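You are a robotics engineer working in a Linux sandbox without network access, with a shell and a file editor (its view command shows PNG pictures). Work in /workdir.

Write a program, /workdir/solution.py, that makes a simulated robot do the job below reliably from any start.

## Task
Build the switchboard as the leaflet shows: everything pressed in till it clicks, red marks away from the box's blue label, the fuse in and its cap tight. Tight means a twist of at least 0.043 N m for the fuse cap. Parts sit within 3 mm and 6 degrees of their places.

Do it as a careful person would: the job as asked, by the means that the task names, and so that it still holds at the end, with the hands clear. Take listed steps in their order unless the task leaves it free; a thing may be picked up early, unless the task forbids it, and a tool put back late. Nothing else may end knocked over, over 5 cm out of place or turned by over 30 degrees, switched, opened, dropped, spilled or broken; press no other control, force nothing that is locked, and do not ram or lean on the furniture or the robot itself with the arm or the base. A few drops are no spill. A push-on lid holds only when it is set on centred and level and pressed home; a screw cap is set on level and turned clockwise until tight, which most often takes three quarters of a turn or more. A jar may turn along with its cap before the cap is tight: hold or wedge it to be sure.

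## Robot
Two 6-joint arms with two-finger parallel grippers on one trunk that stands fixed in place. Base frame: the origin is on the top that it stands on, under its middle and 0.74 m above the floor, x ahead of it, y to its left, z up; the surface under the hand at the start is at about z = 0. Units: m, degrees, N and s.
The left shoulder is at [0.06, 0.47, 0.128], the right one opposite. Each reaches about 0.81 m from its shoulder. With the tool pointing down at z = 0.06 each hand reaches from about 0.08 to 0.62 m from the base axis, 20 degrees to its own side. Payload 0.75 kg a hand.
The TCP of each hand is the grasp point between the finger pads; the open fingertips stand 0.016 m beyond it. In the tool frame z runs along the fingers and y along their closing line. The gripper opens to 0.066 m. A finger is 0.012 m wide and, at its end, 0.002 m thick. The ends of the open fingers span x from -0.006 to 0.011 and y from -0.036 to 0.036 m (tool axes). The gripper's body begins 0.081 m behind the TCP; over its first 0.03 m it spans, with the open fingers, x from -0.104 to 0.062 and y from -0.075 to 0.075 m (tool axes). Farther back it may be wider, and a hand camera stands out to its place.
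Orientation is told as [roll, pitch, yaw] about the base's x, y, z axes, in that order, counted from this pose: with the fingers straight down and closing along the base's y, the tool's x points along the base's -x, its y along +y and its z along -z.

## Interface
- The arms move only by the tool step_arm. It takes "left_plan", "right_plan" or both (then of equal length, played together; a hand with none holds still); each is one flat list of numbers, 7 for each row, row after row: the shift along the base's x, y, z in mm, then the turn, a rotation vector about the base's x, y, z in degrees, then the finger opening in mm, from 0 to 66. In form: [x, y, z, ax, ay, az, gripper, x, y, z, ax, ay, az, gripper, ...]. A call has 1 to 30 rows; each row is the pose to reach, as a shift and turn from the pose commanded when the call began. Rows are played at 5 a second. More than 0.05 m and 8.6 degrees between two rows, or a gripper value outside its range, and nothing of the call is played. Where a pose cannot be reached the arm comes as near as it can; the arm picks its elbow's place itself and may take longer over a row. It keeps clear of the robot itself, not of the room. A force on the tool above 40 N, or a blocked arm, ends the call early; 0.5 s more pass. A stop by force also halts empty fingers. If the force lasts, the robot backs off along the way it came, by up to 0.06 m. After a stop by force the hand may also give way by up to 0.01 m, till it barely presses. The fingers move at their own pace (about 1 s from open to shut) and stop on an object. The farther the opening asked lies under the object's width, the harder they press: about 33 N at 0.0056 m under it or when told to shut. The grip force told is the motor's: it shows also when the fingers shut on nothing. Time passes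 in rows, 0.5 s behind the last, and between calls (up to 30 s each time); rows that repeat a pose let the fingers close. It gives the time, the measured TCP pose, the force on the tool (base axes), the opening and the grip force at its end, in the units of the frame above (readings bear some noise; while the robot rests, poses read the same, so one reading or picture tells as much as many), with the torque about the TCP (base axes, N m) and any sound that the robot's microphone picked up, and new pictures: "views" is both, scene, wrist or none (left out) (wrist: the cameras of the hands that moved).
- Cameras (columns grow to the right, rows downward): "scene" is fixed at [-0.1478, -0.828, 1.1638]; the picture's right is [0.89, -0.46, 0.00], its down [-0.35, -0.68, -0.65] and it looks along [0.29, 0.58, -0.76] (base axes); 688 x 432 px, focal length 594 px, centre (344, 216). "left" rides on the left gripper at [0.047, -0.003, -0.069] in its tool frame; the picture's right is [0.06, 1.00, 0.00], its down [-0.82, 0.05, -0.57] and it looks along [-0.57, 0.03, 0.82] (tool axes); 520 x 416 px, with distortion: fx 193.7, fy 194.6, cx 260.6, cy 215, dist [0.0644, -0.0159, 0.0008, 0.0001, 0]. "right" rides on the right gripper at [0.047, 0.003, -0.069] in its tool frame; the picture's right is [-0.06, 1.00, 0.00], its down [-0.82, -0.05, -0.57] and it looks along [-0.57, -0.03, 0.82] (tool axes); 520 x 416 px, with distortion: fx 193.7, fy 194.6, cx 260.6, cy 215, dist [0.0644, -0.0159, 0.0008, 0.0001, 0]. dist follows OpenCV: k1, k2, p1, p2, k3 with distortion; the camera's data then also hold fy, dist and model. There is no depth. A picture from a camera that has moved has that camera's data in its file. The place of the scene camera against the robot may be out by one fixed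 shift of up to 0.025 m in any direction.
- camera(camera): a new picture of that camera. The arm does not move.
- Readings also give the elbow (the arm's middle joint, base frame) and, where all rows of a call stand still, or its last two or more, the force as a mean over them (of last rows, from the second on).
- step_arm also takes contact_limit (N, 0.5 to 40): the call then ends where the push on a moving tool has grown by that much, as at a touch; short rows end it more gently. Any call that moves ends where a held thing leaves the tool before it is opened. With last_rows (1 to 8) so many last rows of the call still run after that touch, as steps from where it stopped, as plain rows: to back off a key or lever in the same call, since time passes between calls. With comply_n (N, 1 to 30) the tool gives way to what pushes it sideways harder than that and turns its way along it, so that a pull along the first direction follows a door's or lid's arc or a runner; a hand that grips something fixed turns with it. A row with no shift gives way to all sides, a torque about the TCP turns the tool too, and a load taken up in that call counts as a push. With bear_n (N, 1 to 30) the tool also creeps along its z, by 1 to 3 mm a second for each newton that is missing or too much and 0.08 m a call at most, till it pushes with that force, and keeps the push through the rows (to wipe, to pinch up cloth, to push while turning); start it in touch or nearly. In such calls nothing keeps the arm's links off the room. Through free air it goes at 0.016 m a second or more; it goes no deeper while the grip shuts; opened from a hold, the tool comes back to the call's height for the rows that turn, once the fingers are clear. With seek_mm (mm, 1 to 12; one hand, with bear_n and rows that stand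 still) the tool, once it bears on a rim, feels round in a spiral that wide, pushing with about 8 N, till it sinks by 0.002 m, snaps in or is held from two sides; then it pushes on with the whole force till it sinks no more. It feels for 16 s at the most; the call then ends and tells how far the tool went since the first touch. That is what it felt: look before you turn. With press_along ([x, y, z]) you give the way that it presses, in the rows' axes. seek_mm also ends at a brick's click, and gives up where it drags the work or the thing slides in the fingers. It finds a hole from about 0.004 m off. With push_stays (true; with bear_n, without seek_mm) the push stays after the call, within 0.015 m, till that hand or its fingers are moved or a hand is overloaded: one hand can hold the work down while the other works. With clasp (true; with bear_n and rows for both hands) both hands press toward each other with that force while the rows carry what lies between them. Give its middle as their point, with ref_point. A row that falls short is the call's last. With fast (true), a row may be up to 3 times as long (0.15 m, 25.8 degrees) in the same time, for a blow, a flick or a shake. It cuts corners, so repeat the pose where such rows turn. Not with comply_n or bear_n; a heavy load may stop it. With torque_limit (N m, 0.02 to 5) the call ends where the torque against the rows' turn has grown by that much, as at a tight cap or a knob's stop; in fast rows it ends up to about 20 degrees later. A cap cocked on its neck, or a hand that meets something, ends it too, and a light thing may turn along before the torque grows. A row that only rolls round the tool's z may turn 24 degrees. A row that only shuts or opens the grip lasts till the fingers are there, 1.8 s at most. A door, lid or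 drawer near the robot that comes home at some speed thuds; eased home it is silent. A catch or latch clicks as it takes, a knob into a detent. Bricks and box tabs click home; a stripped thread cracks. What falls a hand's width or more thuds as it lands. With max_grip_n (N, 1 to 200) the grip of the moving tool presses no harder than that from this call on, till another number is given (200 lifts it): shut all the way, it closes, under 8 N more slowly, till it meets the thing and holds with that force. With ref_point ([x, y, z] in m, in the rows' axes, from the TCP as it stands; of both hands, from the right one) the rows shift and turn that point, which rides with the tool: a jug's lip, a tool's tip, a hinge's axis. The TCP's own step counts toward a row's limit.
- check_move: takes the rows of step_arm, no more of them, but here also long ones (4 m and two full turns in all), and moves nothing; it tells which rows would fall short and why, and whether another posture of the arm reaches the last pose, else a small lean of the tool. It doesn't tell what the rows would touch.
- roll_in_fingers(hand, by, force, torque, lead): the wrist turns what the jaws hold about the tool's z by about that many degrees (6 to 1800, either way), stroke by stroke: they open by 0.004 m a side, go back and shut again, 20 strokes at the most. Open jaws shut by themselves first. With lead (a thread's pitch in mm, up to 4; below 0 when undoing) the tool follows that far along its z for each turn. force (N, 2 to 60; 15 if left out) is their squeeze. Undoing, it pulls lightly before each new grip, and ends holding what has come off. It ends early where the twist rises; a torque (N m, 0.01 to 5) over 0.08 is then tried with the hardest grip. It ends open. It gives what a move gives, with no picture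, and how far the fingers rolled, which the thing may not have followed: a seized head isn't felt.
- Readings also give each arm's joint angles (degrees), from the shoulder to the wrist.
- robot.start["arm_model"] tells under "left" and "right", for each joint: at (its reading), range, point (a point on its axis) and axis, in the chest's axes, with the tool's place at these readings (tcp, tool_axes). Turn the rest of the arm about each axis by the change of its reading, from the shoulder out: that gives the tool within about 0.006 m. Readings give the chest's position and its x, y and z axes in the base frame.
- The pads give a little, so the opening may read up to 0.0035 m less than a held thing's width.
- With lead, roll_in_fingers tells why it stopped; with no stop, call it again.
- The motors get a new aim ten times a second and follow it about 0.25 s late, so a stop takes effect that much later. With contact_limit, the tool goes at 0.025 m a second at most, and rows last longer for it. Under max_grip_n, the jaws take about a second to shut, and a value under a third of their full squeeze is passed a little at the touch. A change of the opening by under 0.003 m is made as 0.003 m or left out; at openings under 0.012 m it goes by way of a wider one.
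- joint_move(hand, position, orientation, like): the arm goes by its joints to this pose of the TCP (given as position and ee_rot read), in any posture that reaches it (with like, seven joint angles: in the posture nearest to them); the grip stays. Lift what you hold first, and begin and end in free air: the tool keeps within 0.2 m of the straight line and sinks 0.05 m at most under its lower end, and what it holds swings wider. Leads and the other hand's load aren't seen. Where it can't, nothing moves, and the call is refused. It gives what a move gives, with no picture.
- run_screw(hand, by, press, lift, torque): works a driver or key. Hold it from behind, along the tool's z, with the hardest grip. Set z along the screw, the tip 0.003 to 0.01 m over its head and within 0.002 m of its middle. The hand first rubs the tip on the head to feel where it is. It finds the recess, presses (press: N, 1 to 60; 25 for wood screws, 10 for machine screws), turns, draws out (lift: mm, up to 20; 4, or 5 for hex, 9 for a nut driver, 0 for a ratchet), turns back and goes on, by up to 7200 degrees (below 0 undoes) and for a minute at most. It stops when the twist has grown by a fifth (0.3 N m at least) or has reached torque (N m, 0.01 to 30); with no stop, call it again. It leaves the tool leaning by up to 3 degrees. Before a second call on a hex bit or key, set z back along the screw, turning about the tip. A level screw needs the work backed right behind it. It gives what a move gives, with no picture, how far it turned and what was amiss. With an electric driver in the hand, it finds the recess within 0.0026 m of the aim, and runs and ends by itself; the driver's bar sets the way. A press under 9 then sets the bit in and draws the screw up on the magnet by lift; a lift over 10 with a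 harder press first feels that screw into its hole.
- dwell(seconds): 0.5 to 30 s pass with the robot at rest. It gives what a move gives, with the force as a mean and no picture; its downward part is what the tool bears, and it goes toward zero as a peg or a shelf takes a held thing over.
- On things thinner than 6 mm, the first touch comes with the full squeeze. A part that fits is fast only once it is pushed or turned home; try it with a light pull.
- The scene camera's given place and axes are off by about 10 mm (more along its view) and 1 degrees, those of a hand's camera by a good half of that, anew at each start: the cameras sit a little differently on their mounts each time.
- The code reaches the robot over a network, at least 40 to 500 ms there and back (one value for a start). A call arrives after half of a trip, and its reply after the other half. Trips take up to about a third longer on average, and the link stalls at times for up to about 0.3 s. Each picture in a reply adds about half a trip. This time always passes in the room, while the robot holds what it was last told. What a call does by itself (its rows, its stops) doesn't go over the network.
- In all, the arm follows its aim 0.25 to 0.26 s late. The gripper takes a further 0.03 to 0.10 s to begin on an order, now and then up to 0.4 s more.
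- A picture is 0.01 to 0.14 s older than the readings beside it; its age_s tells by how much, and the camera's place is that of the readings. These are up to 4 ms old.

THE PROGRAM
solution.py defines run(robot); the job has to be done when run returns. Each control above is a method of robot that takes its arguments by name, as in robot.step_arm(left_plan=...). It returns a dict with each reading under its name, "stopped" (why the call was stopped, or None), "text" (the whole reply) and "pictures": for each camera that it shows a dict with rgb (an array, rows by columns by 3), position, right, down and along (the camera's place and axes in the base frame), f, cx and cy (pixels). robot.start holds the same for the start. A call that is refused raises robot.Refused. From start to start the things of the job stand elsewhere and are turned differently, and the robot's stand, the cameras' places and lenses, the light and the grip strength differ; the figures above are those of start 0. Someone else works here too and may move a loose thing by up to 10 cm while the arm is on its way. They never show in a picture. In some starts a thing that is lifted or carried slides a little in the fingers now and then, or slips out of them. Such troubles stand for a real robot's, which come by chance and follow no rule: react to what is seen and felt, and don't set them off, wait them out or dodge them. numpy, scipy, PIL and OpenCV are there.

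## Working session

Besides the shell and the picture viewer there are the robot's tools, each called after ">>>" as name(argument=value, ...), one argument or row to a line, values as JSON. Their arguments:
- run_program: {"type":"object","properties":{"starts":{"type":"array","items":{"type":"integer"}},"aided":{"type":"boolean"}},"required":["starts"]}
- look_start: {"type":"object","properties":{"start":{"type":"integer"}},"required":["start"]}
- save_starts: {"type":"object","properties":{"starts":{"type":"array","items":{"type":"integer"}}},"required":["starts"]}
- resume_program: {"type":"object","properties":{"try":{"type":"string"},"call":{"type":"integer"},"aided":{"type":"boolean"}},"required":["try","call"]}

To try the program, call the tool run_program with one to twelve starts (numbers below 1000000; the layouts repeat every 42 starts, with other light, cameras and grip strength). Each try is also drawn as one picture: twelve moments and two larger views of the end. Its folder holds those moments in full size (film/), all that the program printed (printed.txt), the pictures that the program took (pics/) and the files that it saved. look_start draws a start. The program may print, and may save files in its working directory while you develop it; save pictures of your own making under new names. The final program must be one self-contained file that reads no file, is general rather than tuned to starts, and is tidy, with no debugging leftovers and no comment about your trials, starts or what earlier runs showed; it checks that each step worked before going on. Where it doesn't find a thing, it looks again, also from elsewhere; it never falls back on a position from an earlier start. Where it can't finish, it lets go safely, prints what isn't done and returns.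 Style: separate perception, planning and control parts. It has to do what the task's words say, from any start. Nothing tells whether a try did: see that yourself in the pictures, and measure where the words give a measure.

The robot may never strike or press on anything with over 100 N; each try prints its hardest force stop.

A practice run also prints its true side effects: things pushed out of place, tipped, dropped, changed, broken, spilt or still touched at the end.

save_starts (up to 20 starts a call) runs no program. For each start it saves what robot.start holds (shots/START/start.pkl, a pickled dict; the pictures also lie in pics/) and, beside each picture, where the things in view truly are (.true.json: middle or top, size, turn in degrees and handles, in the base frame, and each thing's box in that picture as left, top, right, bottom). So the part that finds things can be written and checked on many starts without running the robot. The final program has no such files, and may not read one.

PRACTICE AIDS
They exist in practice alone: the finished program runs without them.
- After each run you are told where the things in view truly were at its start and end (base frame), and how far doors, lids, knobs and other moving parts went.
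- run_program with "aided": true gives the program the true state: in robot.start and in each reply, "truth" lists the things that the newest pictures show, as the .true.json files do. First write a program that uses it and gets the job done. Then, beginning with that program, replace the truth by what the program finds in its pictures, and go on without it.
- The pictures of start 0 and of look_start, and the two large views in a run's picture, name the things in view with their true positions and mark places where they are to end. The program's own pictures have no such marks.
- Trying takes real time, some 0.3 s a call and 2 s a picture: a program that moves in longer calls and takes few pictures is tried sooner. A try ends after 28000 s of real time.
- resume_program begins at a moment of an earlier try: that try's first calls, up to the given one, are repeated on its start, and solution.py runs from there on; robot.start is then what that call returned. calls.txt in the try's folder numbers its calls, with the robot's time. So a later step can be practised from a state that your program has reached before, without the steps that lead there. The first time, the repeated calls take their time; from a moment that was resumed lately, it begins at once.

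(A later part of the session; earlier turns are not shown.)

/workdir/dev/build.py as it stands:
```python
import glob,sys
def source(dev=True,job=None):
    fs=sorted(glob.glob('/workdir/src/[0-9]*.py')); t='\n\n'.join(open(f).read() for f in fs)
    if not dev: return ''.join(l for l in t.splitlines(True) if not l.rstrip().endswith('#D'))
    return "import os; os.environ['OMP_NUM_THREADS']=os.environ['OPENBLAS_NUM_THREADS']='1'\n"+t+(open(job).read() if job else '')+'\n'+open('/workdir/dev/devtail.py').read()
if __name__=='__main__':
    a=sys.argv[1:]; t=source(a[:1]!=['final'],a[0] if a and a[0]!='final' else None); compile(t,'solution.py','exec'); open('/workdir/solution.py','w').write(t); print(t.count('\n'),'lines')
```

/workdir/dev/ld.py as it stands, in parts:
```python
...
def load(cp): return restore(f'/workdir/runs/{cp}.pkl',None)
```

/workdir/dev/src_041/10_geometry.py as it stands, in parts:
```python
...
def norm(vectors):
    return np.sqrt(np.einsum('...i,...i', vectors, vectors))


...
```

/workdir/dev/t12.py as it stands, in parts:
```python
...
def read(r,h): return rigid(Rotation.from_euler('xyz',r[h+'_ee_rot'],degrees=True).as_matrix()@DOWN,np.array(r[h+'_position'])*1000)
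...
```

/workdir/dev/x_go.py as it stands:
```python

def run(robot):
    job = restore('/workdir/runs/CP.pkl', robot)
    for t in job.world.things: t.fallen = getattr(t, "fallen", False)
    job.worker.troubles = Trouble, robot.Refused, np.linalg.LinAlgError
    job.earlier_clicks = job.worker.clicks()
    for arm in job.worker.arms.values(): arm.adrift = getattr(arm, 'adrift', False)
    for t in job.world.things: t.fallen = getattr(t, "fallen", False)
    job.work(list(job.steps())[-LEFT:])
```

```bash
cd /workdir; dev/n 044_start329 875 1260 170 | grep -v "bear\|SEARCH" | cut -c1-150 | head -130
```

```text
[877 p216]   grip [ 0.48  0.14 -0.3 ] opening 57.30 58.60
[879 p217]   held [ 0.59  0.08  0.28  0.18 -0.07  0.08]
[879 p217]   plan frame 7.00 [('l', 2, 0, 0.0), ('r', 2, 0, 0.0), ('r', 1, 0, 0.0)] 2 3
[882 p217] stop left stopped in row 4 (left hand): the held thing left the tool; the commanded pose is now the measured one
[882 p217] TROUBLE the frame slipped out of the fingers
[885 p218]   adopt? frame True [253. -47.   7.] score 1.00 in 0.84 around 0.73 shown 1.00 0
[885 p218]   plan frame 7.00 [('r', 0, 0, 0.0), ('r', 1, 0, 0.0)] 2 2
[889 p219]   take frame 16 True [-0.18 -0.15  0.19  0.07  0.03 -0.07]
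[891 p220]   take frame 0 True [-0.32 -0.17  0.26 -0.02 -0.05 -0.14]
[893 p220]   grip [ 0.3  -0.15  0.47] opening 57.30 58.60
[895 p221]   held [ 0.44 -0.01  0.74  0.01 -0.13 -0.02]
[895 p221]   plan frame 0.00 [('r', 1, 0, 0.0)] 1 1
[896 p221] stop right stopped in row 21 (right hand): the held thing left the tool; the commanded pose is now the measured one
[896 p221] TROUBLE the frame slipped out of the fingers
[901 p222]   adopt? frame True [ 268. -120.    4.] score 1.00 in 0.73 around 0.83 shown 0.70 0
[901 p222]   plan frame 7.00 [('r', 0, 0, 0.0), ('r', 1, 0, 0.0)] 2 2
[906 p223]   take frame 16 True [-0.63 -0.3   0.25 -0.12  0.01 -0.02]
[908 p224]   take frame 0 True [-0.8  -0.3   0.36 -0.1  -0.02 -0.02]
[913 p224]   grip [ 0.39  0.91 -1.42] opening 57.30 58.60
[915 p225]   held [ 0.47 -0.1  -1.32 -0.38 -0.1  -0.05]
[915 p225]   plan frame 0.22 [('r', 1, 0, 0.2)] 1 1
[920 p227]   align [ 0.27  0.89  0.16 -0.1  -0.14  0.02] [ 0.17  0.13 -0.09 -0.14 -0.13  0.05] True
[926 p227]    borne 8.75 [-0.2 -0.2 11.6]
[930 p227]   insert [0. 0. 0.] [ 0.53 -0.39  8.93  0.2  -0.34  0.04]
[933 p228]   align [-0.53 -0.49  1.   -0.04  0.09  0.19] [ 0.91  0.29  0.13 -0.14  0.13  0.17] True
[937 p228]    borne 9.18 [0.8 1.6 8.7]
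[941 p228]   insert [0.   1.56 0.  ] [ 0.08 -0.26  9.18 -0.24 -0.1   0.01]
[944 p229]   align [ 0.7   0.86 -0.58 -0.14 -0.12  0.2 ] [ 0.19 -0.08 -0.06 -0.09  0.09  0.01] True
[947 p229]    borne 9.52 [ 0.  -0.1  7.2]
[951 p229]   insert [-0.   -1.56 -0.  ] [-0.12 -2.79  9.72 -0.13 -0.01  0.02]
[954 p230]    measure box False score 0.63 len 320 in 0.23 shown 0.12 d [-0.09  0.1   0.03  0.06 -0.07  0.11]
[954 p230]   align [-1.66 -0.61  0.25 -0.02  0.04 -0.09] [-0.91  0.24  0.33 -0.08  0.17 -0.2 ] True
[959 p230]    borne 8.62 [ 0.2 -0.2  8.1]
[963 p230]   insert [2.08 0.   0.  ] [ 2.24 -0.61  9.23 -0.02  0.15  0.01]
[966 p231]   align [ 0.21  0.11 -1.19 -0.12  0.3   0.26] [ 0.49  0.02  0.07 -0.1   0.35  0.15] True
[971 p231]    borne 8.98 [-0.2 -0.2  8.3]
[975 p231]   insert [-2.08 -0.   -0.  ] [-1.77 -1.06  9.18 -0.12 -0.11 -0.43]
[978 p232]   align [ 0.29  0.16 -0.04 -0.03 -0.13  0.06] [ 0.39  0.1  -0.04 -0.01 -0.21  0.1 ] True
[981 p232]    borne 8.54 [-0.8  0.5 10.3]
[985 p232]   insert [0. 0. 0.] [-0.21 -0.36  9.45  0.07 -0.02  0.17]
[986 p232] TROUBLE the frame did not go into its place
[987 p232]   plan frame 0.16 [('r', 2, 0, 0.2)] 11 1
[992 p233]   set down [-0.09  0.27  0.39 -0.11 -0.01 -0.17]
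[994 p234]   plan frame 7.00 [('r', 0, 0, 0.0), ('r', 1, 0, 0.0)] 2 2
[996 p235]   take frame 16 True [-0.16  0.2   0.1   0.05  0.    0.  ]
[998 p236]   take frame 0 True [-0.25  0.16  0.17 -0.03 -0.03 -0.  ]
[1001 p236]   grip [ 0.44 -0.7   0.65] opening 57.30 58.60
[1003 p237]   held [ 0.5   0.    0.92  0.07 -0.04  0.01]
[1003 p237]   plan frame 0.00 [('r', 1, 0, 0.0)] 1 1
[1008 p239]   align [ 0.58 -0.46 -0.37  0.08 -0.04 -0.11] [ 0.23 -0.23 -0.05  0.01  0.01 -0.06] True
[1012 p239]    HOVER 1.70
[1014 p239]    borne 9.22 [-1.  -0.6  6.8]
[1018 p239]   insert [0. 0. 0.] [-0.37  0.5   9.03  0.08  0.05 -0.  ]
[1021 p240]   align [-0.57  0.39 -0.91  0.13 -0.14 -0.07] [-0.06  0.08  0.05 -0.05 -0.19  0.04] True
[1024 p240]    borne 9.10 [0.5 0.3 6.3]
[1028 p240]   insert [0.   1.56 0.  ] [ 0.17 -1.    9.2   0.04  0.06  0.04]
[1031 p241]   align [ 1.58 -0.51 -0.33  0.06 -0.07 -0.05] [ 0.57  0.02  0.07  0.02 -0.04 -0.08] True
[1035 p241]    HOVER 1.70
[1038 p241]    borne 8.56 [1.8 0.1 7.7]
[1042 p241]   insert [-0.   -1.56 -0.  ] [ 0.41  0.63  8.88 -0.14  0.13  0.07]
[1045 p242]   align [ 0.61 -0.32  0.15 -0.   -0.48  0.1 ] [-0.42 -0.32  0.09  0.04 -0.3  -0.05] True
[1049 p242]    borne 8.50 [-0.8  0.2  8.3]
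[1053 p242]   insert [2.08 0.   0.  ] [-2.08  0.06  4.68  0.01  0.02  0.02]
[1054 p243]    SLID frame False 0.47 1.00 [ 0.34  0.03  0.31  0.08 -3.51 -0.09]
[1054 p243]   inserted [-1.85 -0.01  4.99  0.1  -3.49  0.01]
[1057 p244]   align [ 0.6   0.01  0.45  0.14 -0.04  0.4 ] [ 0.34  1.13  0.03  0.37 -0.18  0.05] True
[1063 p244]    borne 8.73 [-1.2 -0.4 10.1]
[1067 p244]   insert [-2.08 -0.   -0.  ] [ 2.57  0.51  8.96  0.04  0.17 -0.38]
[1070 p245]   align [ 0.52 -0.46  0.16  0.01  0.07  0.18] [-0.27 -0.19  0.01 -0.03  0.1   0.08] True
[1075 p245]    borne 9.23 [ 0.5 -0.4  6.9]
[1079 p245]   insert [0. 0. 0.] [-0.31 -0.58  9.16  0.01  0.17 -0.11]
[1080 p245] TROUBLE the frame did not go into its place
[1081 p245]   plan frame 0.01 [('r', 2, 4, 0.0)] 1 1
[1087 p246]   set down [-0.04 -0.12  0.41 -0.04 -0.07 -0.25]
[1089 p247]   plan frame 7.00 [('r', 0, 0, 0.0), ('r', 1, 0, 0.0)] 2 2
[1091 p248]   take frame 16 True [-0.08 -0.01  0.1  -0.07 -0.03 -0.04]
[1093 p249]   take frame 0 True [-0.15 -0.04  0.18 -0.12 -0.06 -0.03]
[1095 p249]   grip [-0.27  0.61  0.77] opening 57.30 58.60
[1097 p250]   held [-0.19  0.    1.03 -0.04  0.06  0.23]
[1097 p250]   plan frame 0.00 [('r', 1, 0, 0.0)] 1 1
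[1102 p252]   align [-0.61  0.52 -0.02  0.18  0.08 -0.15] [-0.02 -0.01  0.06  0.02  0.02  0.01] True
[1109 p252]   insert [0. 0. 0.] [ 0.28 -0.08  0.52 -0.03 -0.13 -0.03]
[1109 p252]   inserted [ 0.28 -0.08  0.52 -0.03 -0.13 -0.03]
[1125 p253]    borne 4.22 [0.7 0.6 5.8]
[1138 p254]   pushed frame True False [-0.07  0.03  0.51  0.13  0.26  0.09]
[1143 p254]    borne 4.42 [-0.4 -0.7 10.5]
[1156 p255]   pushed frame True False [-0.23  0.01  0.62  0.1  -0.06  0.04]
[1162 p255]    borne 4.31 [-1.7 -1.   6.1]
[1175 p256]   pushed frame True False [-0.26  0.02  0.41 -0.12  0.28 -0.04]
[1175 p256]   SEATED frame 1 frame False [-0.26  0.02  0.41 -0.12  0.28 -0.04]
[1175 p256] CHECKPOINT 3 call 1175
[1176 p256]   plan knob 6.00 [('r', 0, 0, 0.0), ('r', 1, 0, 0.0)] 2 2
[1179 p257]   take knob 16 True [ 0.   -0.01 -0.   -0.01 -0.02 -0.01]
[1181 p258]   take knob 0 True [ 0.01 -0.01 -0.01 -0.02 -0.06 -0.03]
[1183 p258]   grip [-0.6   0.57  1.04] opening 23.30 24.80
[1185 p259]   held [-0.92  0.12  2.    0.34  0.53  0.33]
[1185 p259]   plan knob 0.00 [('r', 1, 0, 0.0)] 1 1
[1190 p261]   align [-0.91  0.09 -2.84 -0.5  -0.01 -0.08] [ 0.28  0.42 -0.15 -0.24 -0.35  0.07] True
[1195 p261]    HOVER 2
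[1200 p261]   insert [0. 0. 0.] [-0.25 -0.11  1.19 -0.02  0.15 -0.15]
[1200 p261]   inserted [-0.25 -0.11  1.19 -0.02  0.15 -0.15]
[1202 p261]     heard heard: snap
[1206 p262]   SEATED knob knob True [-0.14  0.13 -1.07 -0.1  -0.25  0.03]
[1206 p262] CHECKPOINT 2 call 1206
[1206 p262]   plan fuse 6.00 [('r', 0, 0, 0.0), ('r', 1, 0, 0.0)] 2 2
[1209 p263]   take fuse 16 True [ 0.28 -0.61  0.1   0.18  0.35  0.06]
[1211 p264]   take fuse 0 True [ 0.44 -0.58  0.18  0.25  0.47  0.12]
[1213 p264]   grip [0.39 0.64 0.36] opening 4.60 6
[1215 p265]   held [0.39 0.   0.36 0.   0.   0.  ]
[1215 p265]   plan fuse 0.00 [('r', 1, 0, 0.0)] 1 1
[1216 p265]     heard heard: thud | stopped in row 6 (right hand): the held thing left the tool; the commanded pose is now the measured one
[1216 p265] stop right heard: thud | stopped in row 6 (right hand): the held thing left the tool; the commanded pose is now the measured one
[1216 p265] TROUBLE the fuse slipped out of the fingers
[1224 p268]   FALLEN? fuse 3 2.85 0.51 middle [ 565.63 -219.16   16.74] tilt 59.44
[1239 p272]   FALLEN? fuse 6 2.38 0.22 middle [ 575.65 -208.1     9.97] tilt 72.79
[1247 p275]   FALLEN? fuse 7 0.70 0.25 middle [569.67 -39.44   8.49] tilt 66.54
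```

```bash
cd /workdir; sed -n 100,178p src/20_parts.py; ls runs/044_start329/pics | sed -n '262,275p'; python - <<'E'
import cv2,glob,numpy as np
fs=sorted(glob.glob('/workdir/runs/044_start329/pics/*.png'))
print(len(fs))
sel=[f for f in fs if any(f.split('/')[-1].startswith('%03d'%k) for k in (266,267,268,269))]
print(sel)
ims=[cv2.imread(f) for f in sel][:4]
cv2.imwrite('/workdir/m1.png',np.vstack([np.hstack(ims[:2]),np.hstack(ims[2:4])]))
E
```

```text
        """From the part's bounding box; below zero inside it."""
        beyond = np.abs(points - self.middle) - (self.high - self.low) / 2
        return norm(np.maximum(beyond, 0)) + np.maximum.reduce(list(np.moveaxis(beyond, -1, 0))).clip(max=0)


def box_shape():
    wall, slot, divider = 3, 19.45, 1.57
    x, y, plate = 88 - wall, 78 - wall, (PLATE_TOP - 12, PLATE_TOP)
    solids = [('white', cuboid(both(88), (s * y, s * 78), (0, PLATE_TOP))) for s in both(1)]
    solids += [('white', cuboid((s * x, s * 88), both(y), (0, PLATE_TOP))) for s in both(1)]
    solids += [('slate', cuboid(both(x), ys, plate)) for ys in ((-y, -ROW - slot), both(ROW - slot), (ROW + slot, y))]
    for row, cuts in ((ROW, (-2, 0, 1)), (-ROW, (-2, -1, 0, 1))):
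        bars = [(s * x, s * (3 * PITCH - divider)) for s in both(1)]
        bars += [(cut * PITCH - divider, cut * PITCH + divider) for cut in cuts]
        solids += [('slate', cuboid(xs, (row - slot, row + slot), plate)) for xs in bars]
    return Shape(solids + [('black', cuboid(both(x), both(y), (1, 15)))], [(0, 0, 0)], spacing=3.0)


def module_shape(wide, face, turns=1):
    body, cap = (20.5, 22.2) if wide else (9.3, 11.0)
    foot = cuboid(both(body - 2), both(17.1), [0])
    solids = [('dark', np.concatenate([foot, cuboid(both(body), both(19.1), (3, BODY_HEIGHT))])),
              ('white', cuboid(both(cap), both(22.5), (BODY_HEIGHT, FACE_HEIGHT)))]
    rests = [(0, 0, 0), (0, 85, 0), (0, -85, 0), (80, 0, 0), (-80, 0, 0), (0, 180, 0)]
    return Shape(solids + face, rests, turns)


def rocker(half, ys, proud):
    """A piece of the switch's sloping rocker."""
    return np.array([(x, y, z) for x in both(half) for y in ys for z in (30, 33.5 - 0.067 * y + proud)])


def frame_shape():
    """The frame's opening widens toward the bottom."""
    bars = [[cuboid(both(74), (s * (22.9 + flare), s * 29.3), zs), cuboid((s * (67.7 + flare), s * 74), both(25), zs)]
            for s in both(1) for flare, zs in ((0, (7, 8)), (2.1, [0]))]
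    bars = [np.concatenate(pair) for upper, lower in (bars[:2], bars[2:]) for pair in zip(upper, lower)]
    return Shape([('tan', bar) for bar in bars], [(0, 0, 0)], turns=2, spacing=2.5, by_hue=True)


PRINT = (30, FACE_HEIGHT + 0.1)
BELL = ((5.8, -6.4), (3, 3.5), (1.2, 5.4))
ROUND_RESTS = [(0, 0, 0), (0, 90, 0), (0, 180, 0)]
SHAPES = {
    'box': box_shape(),
    'switch': module_shape(False, [('white', rocker(9.4, both(20.5), 0)), ('red', rocker(4, (15.6, 18.5), 0.1))]),
    'fuse holder': module_shape(False, [('dark', rod(5.9, (30, 35.2)))], turns=2),
    'pilot light': module_shape(False, [('green', cuboid(both(6.3), both(13.1), (30, 32)))], turns=2),
    'bell push': module_shape(False, [('yellow', cuboid(both(9), (-16.6, 13.4), (30, 33.3))),
                                      ('black', np.concatenate([cuboid(both(half), [y], (33, 33.4)) for half, y in BELL])),
                                      ('red', cuboid(both(3.8), (16.6, 19.5), PRINT))]),
    'socket': module_shape(True, [('red', cuboid(both(3.9), (18.1, 20.9), PRINT)),
                                  ('black', rod(4.1, PRINT, 0, 10.4, 10))]
                           + [('black', rod(2.7, PRINT, x, -11.6, 8)) for x in both(9.55)]),
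    'regulator': module_shape(True, [('red', cuboid(both(3.9), (17.2, 20), PRINT)), ('steel', rod(3, (30, 40.5)))]),
    'frame': frame_shape(),
    'knob': Shape([('dark', rod(12.4, (0.1, KNOB_HEIGHT))), ('red', cuboid(both(1.5), (1, 12), (15, 16.1))),
                   ('black', rod(3.3, (0, 1), sides=8))], ROUND_RESTS),
    'fuse cap': Shape([('dark', rod(9.15, (0.1, 17.8))), ('black', rod(6.8, (0, 1), sides=12))], ROUND_RESTS, turns=12),
    'fuse': Shape([('steel', rod(3, (0, 5), sides=12)), ('white', rod(3, (5, 27), sides=12)),
                   ('steel', rod(3, (27, 32), sides=12))], ROUND_RESTS[:2], turns=12, spacing=0.8),
    'block': Shape([('wood', cuboid(both(22), both(22), (0, 15.5)))], [(0, 0, 0)], turns=4),
}
# The robot's own footings: each arm's plate and column, and the post between the arms.
ARM_FOOT = Shape([('dark', apply(planar(0, 0, np.pi / 8), rod(108, (0, 12), sides=8))), ('dark', rod(61, (0, 85), sides=12))], [], spacing=50)
POST = Shape([('white', rod(50, (0, 30), sides=12)), ('dark', rod(30, (0, 200), sides=8))], [], spacing=50)
FOOTINGS = [(ARM_FOOT, shift(SHOULDER[hand] * (1, 1, 0))) for hand in HANDS] + [(POST, np.eye(4))]
FUSE_IN_BLOCK = shift(5 * Z)

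# The modules in the leaflet's order, each with its middle in the box's frame. The blue label is at -y.
SLOTS = [(kind, shift((x * PITCH, y, PLATE_TOP - BODY_HEIGHT))) for kind, x, y in (
    ('switch', -2.5, ROW), ('socket', -1, ROW), ('switch', 0.5, ROW), ('socket', 2, ROW),
    ('fuse holder', -2.5, -ROW), ('pilot light', -1.5, -ROW), ('switch', -0.5, -ROW),
    ('bell push', 0.5, -ROW), ('regulator', 2, -ROW))]
FRAME_SEATS = [shift((0, y, PLATE_TOP)) for y in (ROW, -ROW)]
HOLDER, REGULATOR = 4, 8
# In their modules' frames: the seat of the knob and of the fuse cap, the fuse's seat, and the tops of neck and shaft.
FACE_SEAT, FUSE_SEAT, NECK_TOP, SHAFT_TOP = shift(FACE_HEIGHT * Z), shift(14 * Z), 35.2, 40.5
CAP_ON_NECK, CAP_PITCH = shift(33.5 * Z), 1.4
143_right.png
1441_right.json
1441_right.png
1445_right.json
1445_right.png
1449_right.json
1449_right.png
1453_right.json
1453_right.png
1458_left.json
1458_left.png
1460_left.json
1460_left.png
1463_left.json
793
['/workdir/runs/044_start329/pics/2663_right.png', '/workdir/runs/044_start329/pics/2669_left.png', '/workdir/runs/044_start329/pics/2671_left.png', '/workdir/runs/044_start329/pics/2673_left.png', '/workdir/runs/044_start329/pics/2676_left.png', '/workdir/runs/044_start329/pics/2679_left.png', '/workdir/runs/044_start329/pics/267_right.png', '/workdir/runs/044_start329/pics/2682_left.png', '/workdir/runs/044_start329/pics/2684_left.png', '/workdir/runs/044_start329/pics/2686_left.png', '/workdir/runs/044_start329/pics/2688_left.png', '/workdir/runs/044_start329/pics/2690_left.png', '/workdir/runs/044_start329/pics/2692_left.png', '/workdir/runs/044_start329/pics/2694_left.png', '/workdir/runs/044_start329/pics/2696_left.png', '/workdir/runs/044_start329/pics/2698_left.png', '/workdir/runs/044_start329/pics/269_right.png']
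```

View /workdir/m1.png

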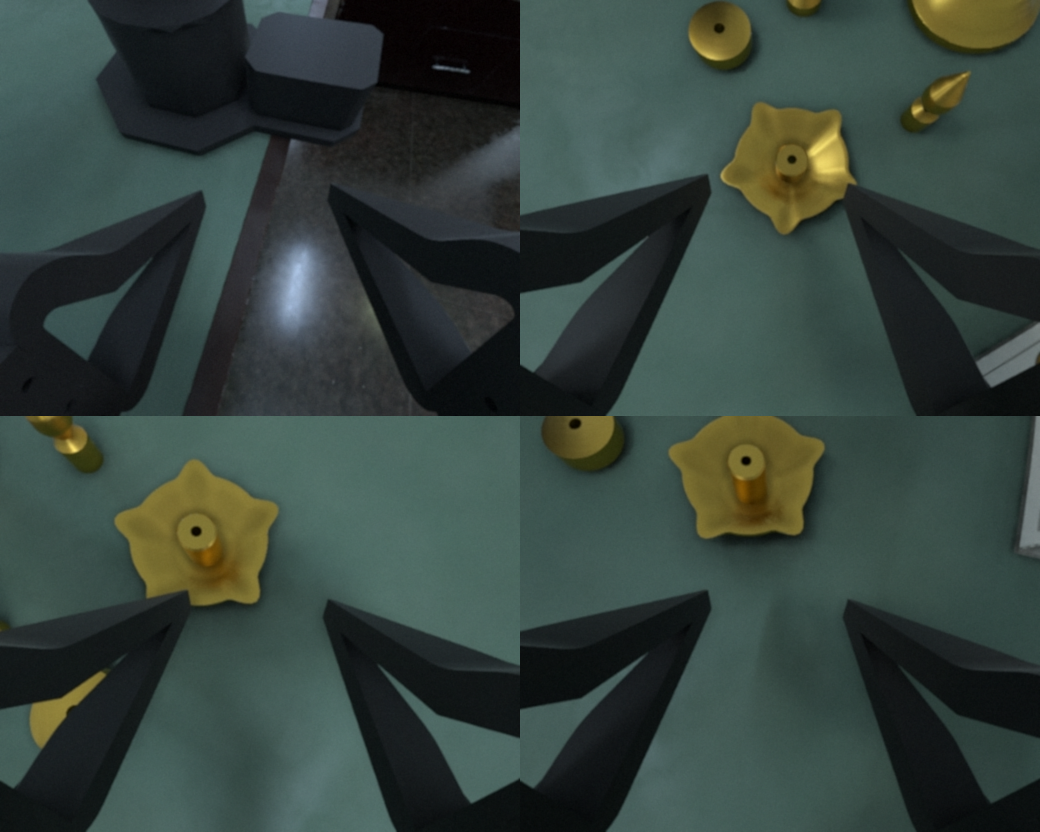

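```bash
cd /workdir; cat > dev/pp <<'E'
#!/usr/bin/env python
import cv2,glob,numpy as np,sys
run=sys.argv[1]; fs={int(f.split('/')[-1].split('_')[0]):f for f in glob.glob(f'/workdir/runs/{run}/pics/*.png') if not f.endswith('scene.png')}
ks=np.array(sorted(fs)); out=[]
for a in sys.argv[2:]:
    k=ks[np.abs(ks-int(a)).argmin()]; im=cv2.imread(fs[k]); cv2.putText(im,str(k),(5,20),0,0.7,(255,255,255),2); out.append(im)
n=3 if len(out)>4 else 2
out+=[out[0]*0]*(-len(out)%n)
cv2.imwrite('/workdir/m1.png',np.vstack([np.hstack(out[i:i+n]) for i in range(0,len(out),n)]))
E
chmod +x dev/pp; dev/pp 044_start329 879 885 895 901 920 1175
```

```text
(no output)
```

View /workdir/m1.png

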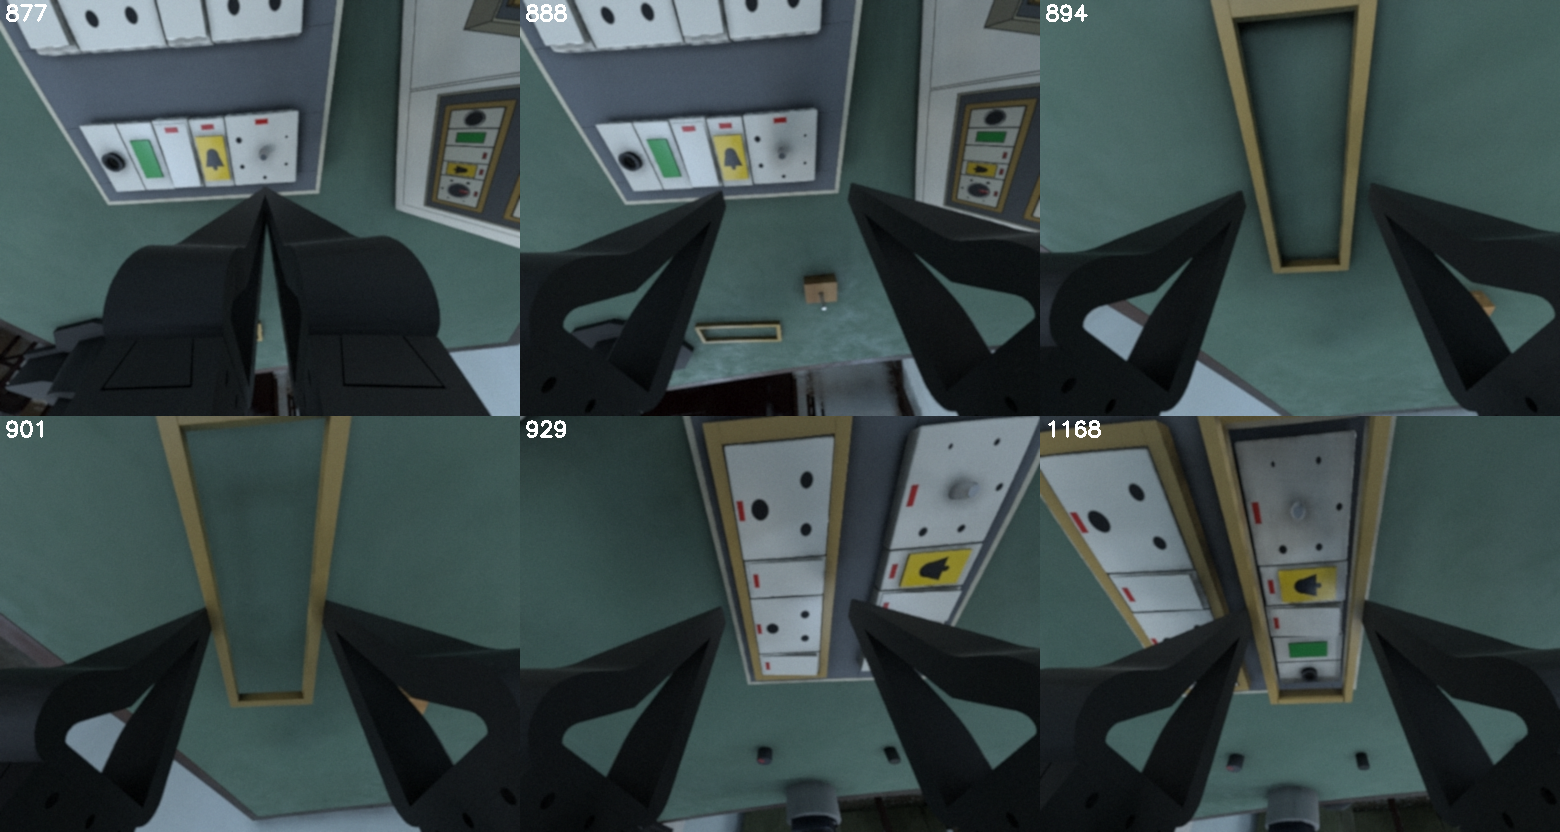

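```bash
cd /workdir; cat > dev/pp <<'E'
#!/usr/bin/env python
import cv2,pickle,numpy as np,sys
L=pickle.load(open(f'/workdir/runs/{sys.argv[1]}/log.pkl','rb'))
ks=np.array([k for k,(n,kw,r) in enumerate(L) if k and r.get('pictures')]); out=[]
for a in sys.argv[2:]:
    k=ks[np.abs(ks-int(a)).argmin()]; p=list(L[k][2]['pictures'].values())[0]; im=cv2.imdecode(p['rgb'],1)[...,::-1].copy(); cv2.putText(im,str(k),(5,20),0,0.7,(255,255,255),2); out.append(im)
n=3 if len(out)>4 else 2
out+=[out[0]*0]*(-len(out)%n)
cv2.imwrite('/workdir/m1.png',np.vstack([np.hstack(out[i:i+n]) for i in range(0,len(out),n)]))
E
dev/pp 044_start329 879 885 895 901 908 915
```

```text
(no output)
```

View /workdir/m1.png

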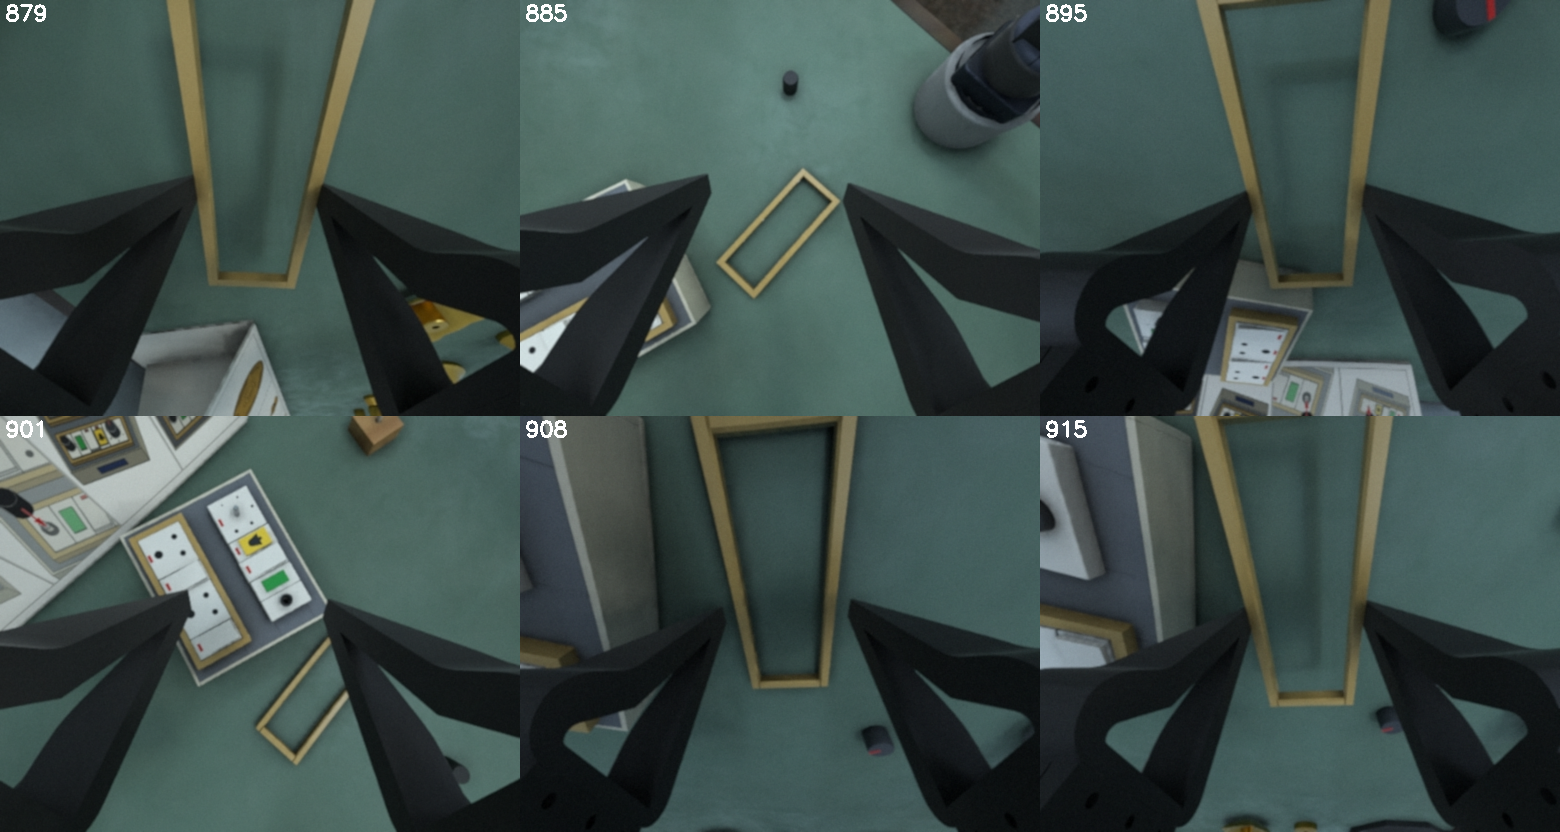

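```bash
cd /workdir; python - <<'E'
import cv2,pickle,numpy as np
L=pickle.load(open('/workdir/runs/044_start329/log.pkl','rb'))
out=[]
for k in (891,908,895,915):
    p=list(L[k][2]['pictures'].values())[0]; im=cv2.imdecode(p['rgb'],1)[...,::-1]
    out.append(cv2.resize(im[0:300,150:370],None,fx=2.2,fy=2.2,interpolation=cv2.INTER_CUBIC))
cv2.imwrite('/workdir/m1.png',np.hstack(out))
E
sed -n 1,100p src/20_parts.py
```

```text
# ======================================================================================================
# The parts, and where the leaflet puts them
# ======================================================================================================

# Classes of pixels, and the paints of the parts: a class and a colour in a white-balanced picture.
TABLE, WHITE, DARK, SLATE, WARM, RED, GREEN = range(7)
PAINT = {'table': (TABLE, (85, 112, 106)), 'white': (WHITE, (165, 172, 176)), 'steel': (WHITE, (110, 125, 140)),
         'dark': (DARK, (46, 48, 56)), 'black': (DARK, (24, 24, 28)), 'slate': (SLATE, (95, 105, 122)),
         'tan': (WARM, (150, 135, 85)), 'wood': (WARM, (160, 125, 80)), 'yellow': (WARM, (165, 153, 54)),
         'red': (RED, (140, 40, 40)), 'green': (GREEN, (35, 120, 60))}

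PITCH, ROW, PLATE_TOP = 22.5, 39.0, 40.0
BODY_HEIGHT, FACE_HEIGHT, KNOB_HEIGHT = 22.0, 31.0, 16.0
NARROW = ('switch', 'fuse holder', 'pilot light', 'bell push')
WIDE = ('socket', 'regulator')


def cuboid(xs, ys, zs):
    return lattice(xs, ys, zs)


def rod(radius, zs, x=0, y=0, sides=16):
    angles = np.arange(sides) * 2 * np.pi / sides
    return np.array([(x + radius * np.cos(a), y + radius * np.sin(a), z) for z in zs for a in angles])


def both(half):
    return -half, half


class Shape:
    """A part as painted convex solids, with points along its edges and the ways in which it can rest.

    With by_hue it is sought by its outer edges alone, and by their change of hue rather than of brightness.
    """

    def __init__(self, solids, rests, turns=1, spacing=2.0, by_hue=False):
        self.turns, self.by_hue, self.paints = turns, by_hue, [paint for paint, _ in solids]
        self.classes = np.array([PAINT[paint][0] for paint, _ in solids])
        self.colours = np.array([PAINT[paint][1] for paint, _ in solids], float)
        self.solids = [corners for _, corners in solids]
        self.corners = np.concatenate(self.solids)
        self.low, self.high = self.corners.min(0), self.corners.max(0)
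        self.middle, self.radius = (self.low + self.high) / 2, norm(self.high - self.low) / 2
        self.rests = [self.resting(turn(np.array(rest) * DEG)) for rest in rests]
        planes, edges = [], []
        for corners in self.solids:
            hull = ConvexHull(corners)
            _, first, face = np.unique(hull.equations.round(4) + 0.0, axis=0, return_index=True, return_inverse=True)
            planes.append(hull.equations[first])
            for one, (triangle, neighbours) in enumerate(zip(hull.simplices, hull.neighbors)):
                for corner, other in enumerate(neighbours):
                    if other > one and face[one] != face[other]:
                        a, b = corners[np.delete(triangle, corner)]
                        count = max(1, round(norm(b - a) / spacing))
                        edges += [(a + (b - a) * (k + 0.5) / count, (b - a) / count,
                                   hull.equations[one, :3], hull.equations[other, :3]) for k in range(count)]
        self.planes = np.concatenate(planes)
        self.owner = np.repeat(np.arange(len(planes)), [len(p) for p in planes])
        self.first_plane = np.searchsorted(self.owner, np.arange(len(planes)))
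        edges = np.array(edges)
        if by_hue:
            edges = edges[(np.abs(edges[:, 0, :2]) > self.high[:2] - 0.1).any(1)]
        self.points, self.steps, self.sides = edges[:, 0], edges[:, 1], edges[:, 2:]

    def resting(self, rotation):
        """The pose in which the part, turned so, lies on the table with its middle over the origin."""
        middle = rotation @ self.middle
        return rigid(rotation, (-middle[0], -middle[1], -(self.corners @ rotation[2]).min()))

    def cast(self, origin, rays):
        """For each ray: how far along it the part is met, on which solid, and the normal there."""
        slope = (self.planes[:, :3] @ rays.T).astype(np.float32)
        slope[slope == 0] = 1e-9
        depth = -(self.planes[:, :3] @ origin + self.planes[:, 3]).astype(np.float32)[:, None] / slope
        entries = np.where(slope < 0, depth, -np.inf)
        near = np.maximum.reduceat(entries, self.first_plane)
        far = np.minimum.reduceat(np.where(slope > 0, depth, np.inf), self.first_plane)
        near[(near > far) | (near < 0)] = np.inf
        solid = near.argmin(0)
        face = np.where(self.owner[:, None] == solid, entries, -np.inf).argmax(0)
        return near.min(0), solid, self.planes[face, :3]

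    def surface(self, random, count=4000):
        """Points strewn over the part's surface, with their normals and classes."""
        samples = []
        for origin in self.middle + 10 * self.radius * unit(random.normal(size=(count // 10, 3))):
            rays = random.uniform(self.middle - self.radius, self.middle + self.radius, (40, 3)) - origin
            depth, solid, normals = self.cast(origin, rays)
            hit = np.isfinite(depth)
            samples.append(np.c_[origin + rays[hit] * depth[hit, None], normals[hit], self.classes[solid[hit]]])
        samples = random.permutation(np.concatenate(samples))
        return samples[:, :3], samples[:, 3:6], samples[:, 6].astype(int)

    def gap(self, points):
        """From the nearest solid's farthest plane: a close lower bound of the distance."""
        return np.maximum.reduceat(points @ self.planes[:, :3].T + self.planes[:, 3], self.first_plane, axis=-1).min(-1)

    def distance(self, points):
        """From the part's bounding box; below zero inside it."""
```

View /workdir/m1.png

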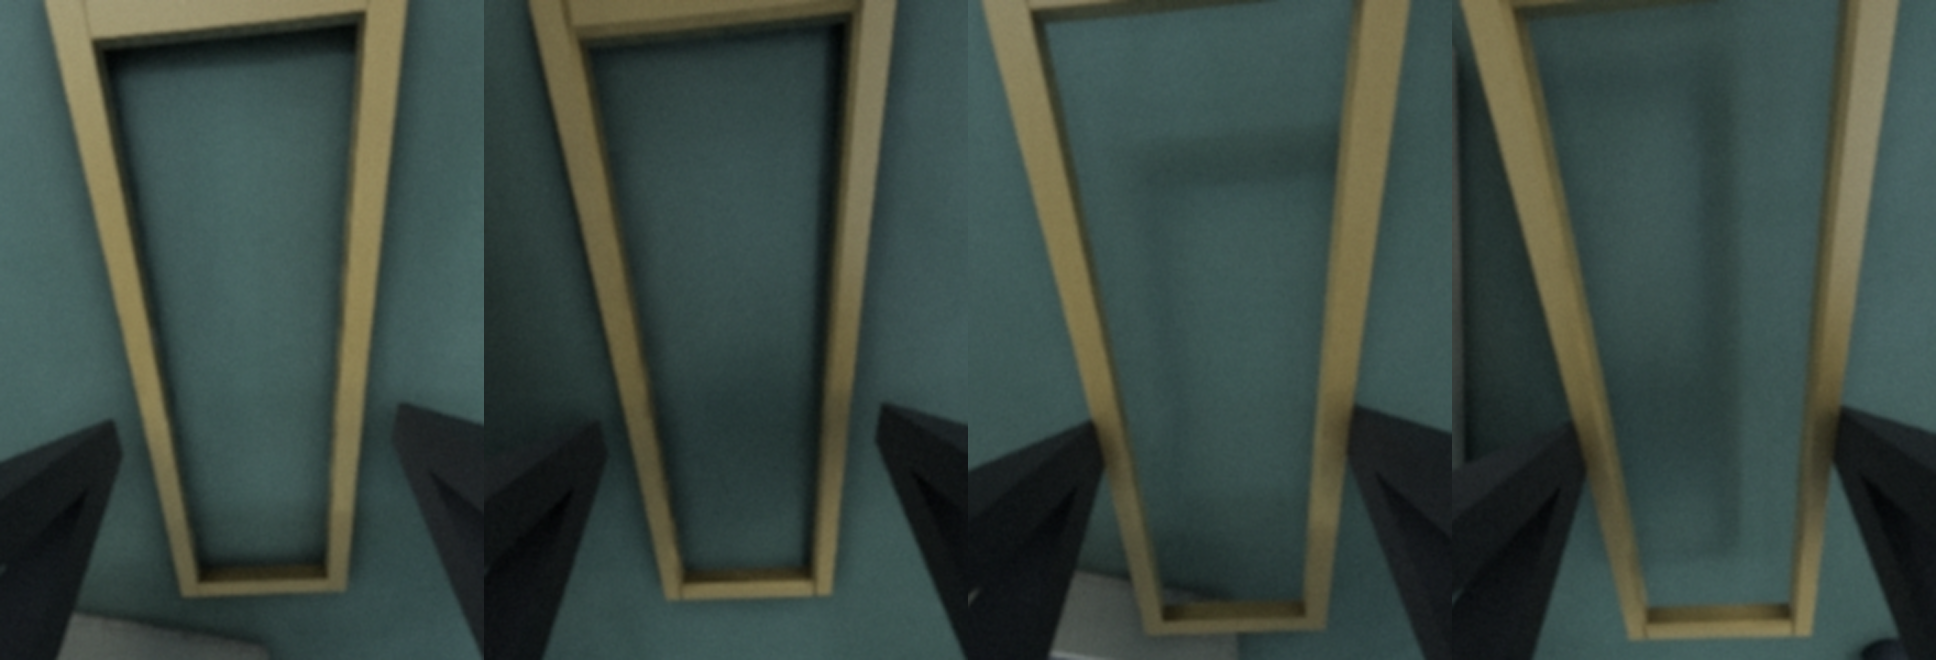

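```bash
cd /workdir; python - <<'E'
import glob,re,pickle,numpy as np
for d in sorted(glob.glob('runs/039_*')+glob.glob('runs/04*')):
    t=open(d+'/notes.txt').read()
    sl=re.findall(r'SLID (\w+(?: \w+)?) False \S+ \S+ \[([^\]]*)\]',t)
    big=[(k,np.array(v.split(),float)) for k,v in sl]; big=[f"{k[:4]}{np.round(v[[0,2,4]]).astype(int).tolist()}" for k,v in big if k!='fuse' and np.linalg.norm(v[:3])>1.8]
    out=re.findall(r'TROUBLE the (.*?) slipped',t)
    op=re.findall(r'opening (\S+) 58.60',t)
    if big or out: print(d[5:],out,' '.join(big),set(op))
E
```

```text
039_start210 [] swit[4, -2, -11] swit[-3, 2, 9] {'57.50'}
039_start216 [] regu[-1, -5, 2] {'57.30'}
039_start219 ['switch', 'fuse holder', 'frame', 'frame'] sock[0, -2, 3] pilo[0, -2, 0] swit[1, -4, -3] {'57.40'}
039_start223 [] fuse[7, -2, -13] fuse[-7, 4, 14] {'57.40'}
039_start230 ['switch'] swit[0, -4, -1] fram[0, -4, 0] {'57.30'}
039_start234 [] swit[-3, -3, 4] {'57.50'}
039_start235 ['switch', 'switch', 'fuse holder', 'bell push'] sock[0, -3, 1] swit[-2, 1, 3] regu[-4, 2, 10] fuse[-1, 1, 1] {'2.20', '57.30', '0.00'}
040_start236 [] swit[2, -1, -1] knob[0, -3, 0] knob[0, 2, -1] {'57.40'}
040_start238 [] pilo[-9, -3, 14] regu[2, -6, -3] {'57.30'}
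040_start239 [] knob[0, -3, 0] knob[0, -3, 0] {'57.40'}
041_start246 [] fram[-3, -14, 16] {'57.40'}
041_start247 ['pilot light'] swit[0, -3, 0] bell[0, -4, 1] fram[-1, -3, 5] {'57.30'}
041_start249 [] pilo[-3, 1, 6] {'57.30'}
041_start251 ['fuse holder'] sock[1, -6, -1] {'57.40'}
042_start303 ['frame'] swit[1, -2, 0] swit[0, 2, 0] {'57.40'}
042_start305 ['frame', 'frame'] sock[0, -4, -1] pilo[0, -6, 1] {'57.50'}
042_start307 [] swit[-3, 0, 4] bell[-2, -3, 3] {'57.50'}
042_start311 ['frame', 'frame']  {'57.40'}
043_start312 [] sock[0, 0, 1] {'57.50'}
043_start314 [] pilo[3, -1, -5] {'57.40'}
043_start315 ['frame'] swit[0, -5, 0] sock[0, -4, -1] sock[0, -6, 0] fuse[0, -4, 0] pilo[0, -3, -2] {'57.40'}
043_start316 [] fuse[0, -2, -1] swit[0, -5, -1] {'57.50'}
043_start319 [] bell[0, -3, -3] {'57.50'}
043_start320 [] swit[0, -3, 1] sock[0, -5, -1] swit[3, -2, -1] bell[0, -3, -1] {'57.40'}
043_start322 [] pilo[-7, -2, 12] {'57.30'}
043_start323 ['frame'] bell[-2, 0, 4] regu[1, -6, -1] fram[-1, -4, 3] {'57.50'}
044_start327 [] fram[-1, -8, 8] fram[-3, -11, 13] {'57.60'}
044_start328 [] swit[-2, -3, 3] swit[0, -5, 0] swit[0, -4, -1] {'57.40'}
044_start329 ['bell push', 'frame', 'frame', 'fuse'] fuse[3, -2, -3] {'57.30'}
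044_start331 ['pilot light'] fuse[-2, 1, -3] {'57.20'}
044_start332 ['frame'] swit[0, -3, 0] swit[-2, -2, 4] fuse[2, -3, -4] pilo[-5, -2, 12] fram[-1, -4, 4] {'57.50'}
044_start333 ['switch'] sock[0, -3, 0] {'57.40'}
044_start334 ['frame'] pilo[1, -2, 0] {'57.40'}
044_start335 [] swit[-2, 0, 3] swit[0, -5, -1] {'57.40'}
044_start336 [] swit[4, -2, -3] sock[0, -4, 1] fuse[3, -6, -4] {'57.40'}
044_start337 ['bell push'] sock[0, -2, 0] fuse[2, 0, -3] regu[0, -6, 0] {'57.40'}
044_start338 [] sock[0, -4, 0] swit[0, -4, -1] {'57.40'}
```

```bash
cd /workdir; cat dev/go.sh; ls dev/x_*; cat dev/x_drop.py | head -30; dev/pp 044_start329 1215 1218 1221 1224
```

```text
#!/bin/bash
# go.sh RUN LEFT [cpname]: builds a program that goes on from a checkpoint, and tells the call
cd /workdir; cp=${3:-$2}; sed "s#CP#$1/cp_$cp#; s#LEFT#$2#" dev/x_go.py > /tmp/x_go.py; python dev/build.py /tmp/x_go.py; grep "CHECKPOINT $cp " runs/$1/notes.txt
dev/x_cap.py
dev/x_cases.py
dev/x_drop.py
dev/x_frame.py
dev/x_fric.py
dev/x_fuse.py
dev/x_go.py
dev/x_ins.py
dev/x_near.py
dev/x_probe.py
dev/x_rest.py
dev/x_stiff.py
dev/x_survey.py

_follow = Worker.follow
_state = dict(step=0, done=set(), rng=None)
CHANCE = {'knob': 0.9, 'fuse cap': 0.9, 'fuse': 0.6, 'frame': 0.35}
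def follow(self, hand, path, **o):
    rng = _state['rng']
    if self.load is not None and len(path) > 8 and _state['step'] not in _state['done'] and _sys._getframe(1).f_code.co_name == 'travel':
        _state['done'].add(_state['step'])
        if rng.random() < CHANCE.get(self.load.kind, 0.22):
            where = np.array([apply(self.world.hand_pose(hand, q) @ self.load.pose, self.load.shape.middle) for q in path])
            over = np.flatnonzero(self.world.box.shape.distance(apply(inverse(self.world.box.pose), where * (1, 1, 0) + 20 * Z)) < 5)
            k = rng.choice(over) if len(over) and rng.random() < (0.4 if self.load.kind in ('knob', 'fuse', 'fuse cap') else 0.9) else rng.integers(2, len(path))
            arm = self.arms[hand]; _follow(self, hand, path[:max(k, 1)])
            note('DROP', self.load.kind, where[max(k, 1) - 1].round(), 'in box', apply(inverse(self.world.box.pose), where[max(k, 1) - 1]).round())
            arm.jaws = OPEN; arm.play(list(arm.aim(np.array(path[max(k, 1) - 1:k + 3]), 0)) + [arm.aim(path[min(k + 2, len(path) - 1)], 0)] * 3); self.rise(hand, 20); arm.set_jaws(0)
            self.check_load(hand)
    return _follow(self, hand, path, **o)
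Worker.follow = follow
_persist = Job.persist
def persist(self, step):
    _state['step'] += 1
    return _persist(self, step)
Job.persist = persist
def run(robot):
    _state['rng'] = np.random.default_rng(int(abs(robot.start['left_position'][0] * 1e4 + robot.start['right_position'][1] * 3e4)) + 1)
    job = Job(robot)
    job.work(list(job.steps()))
```

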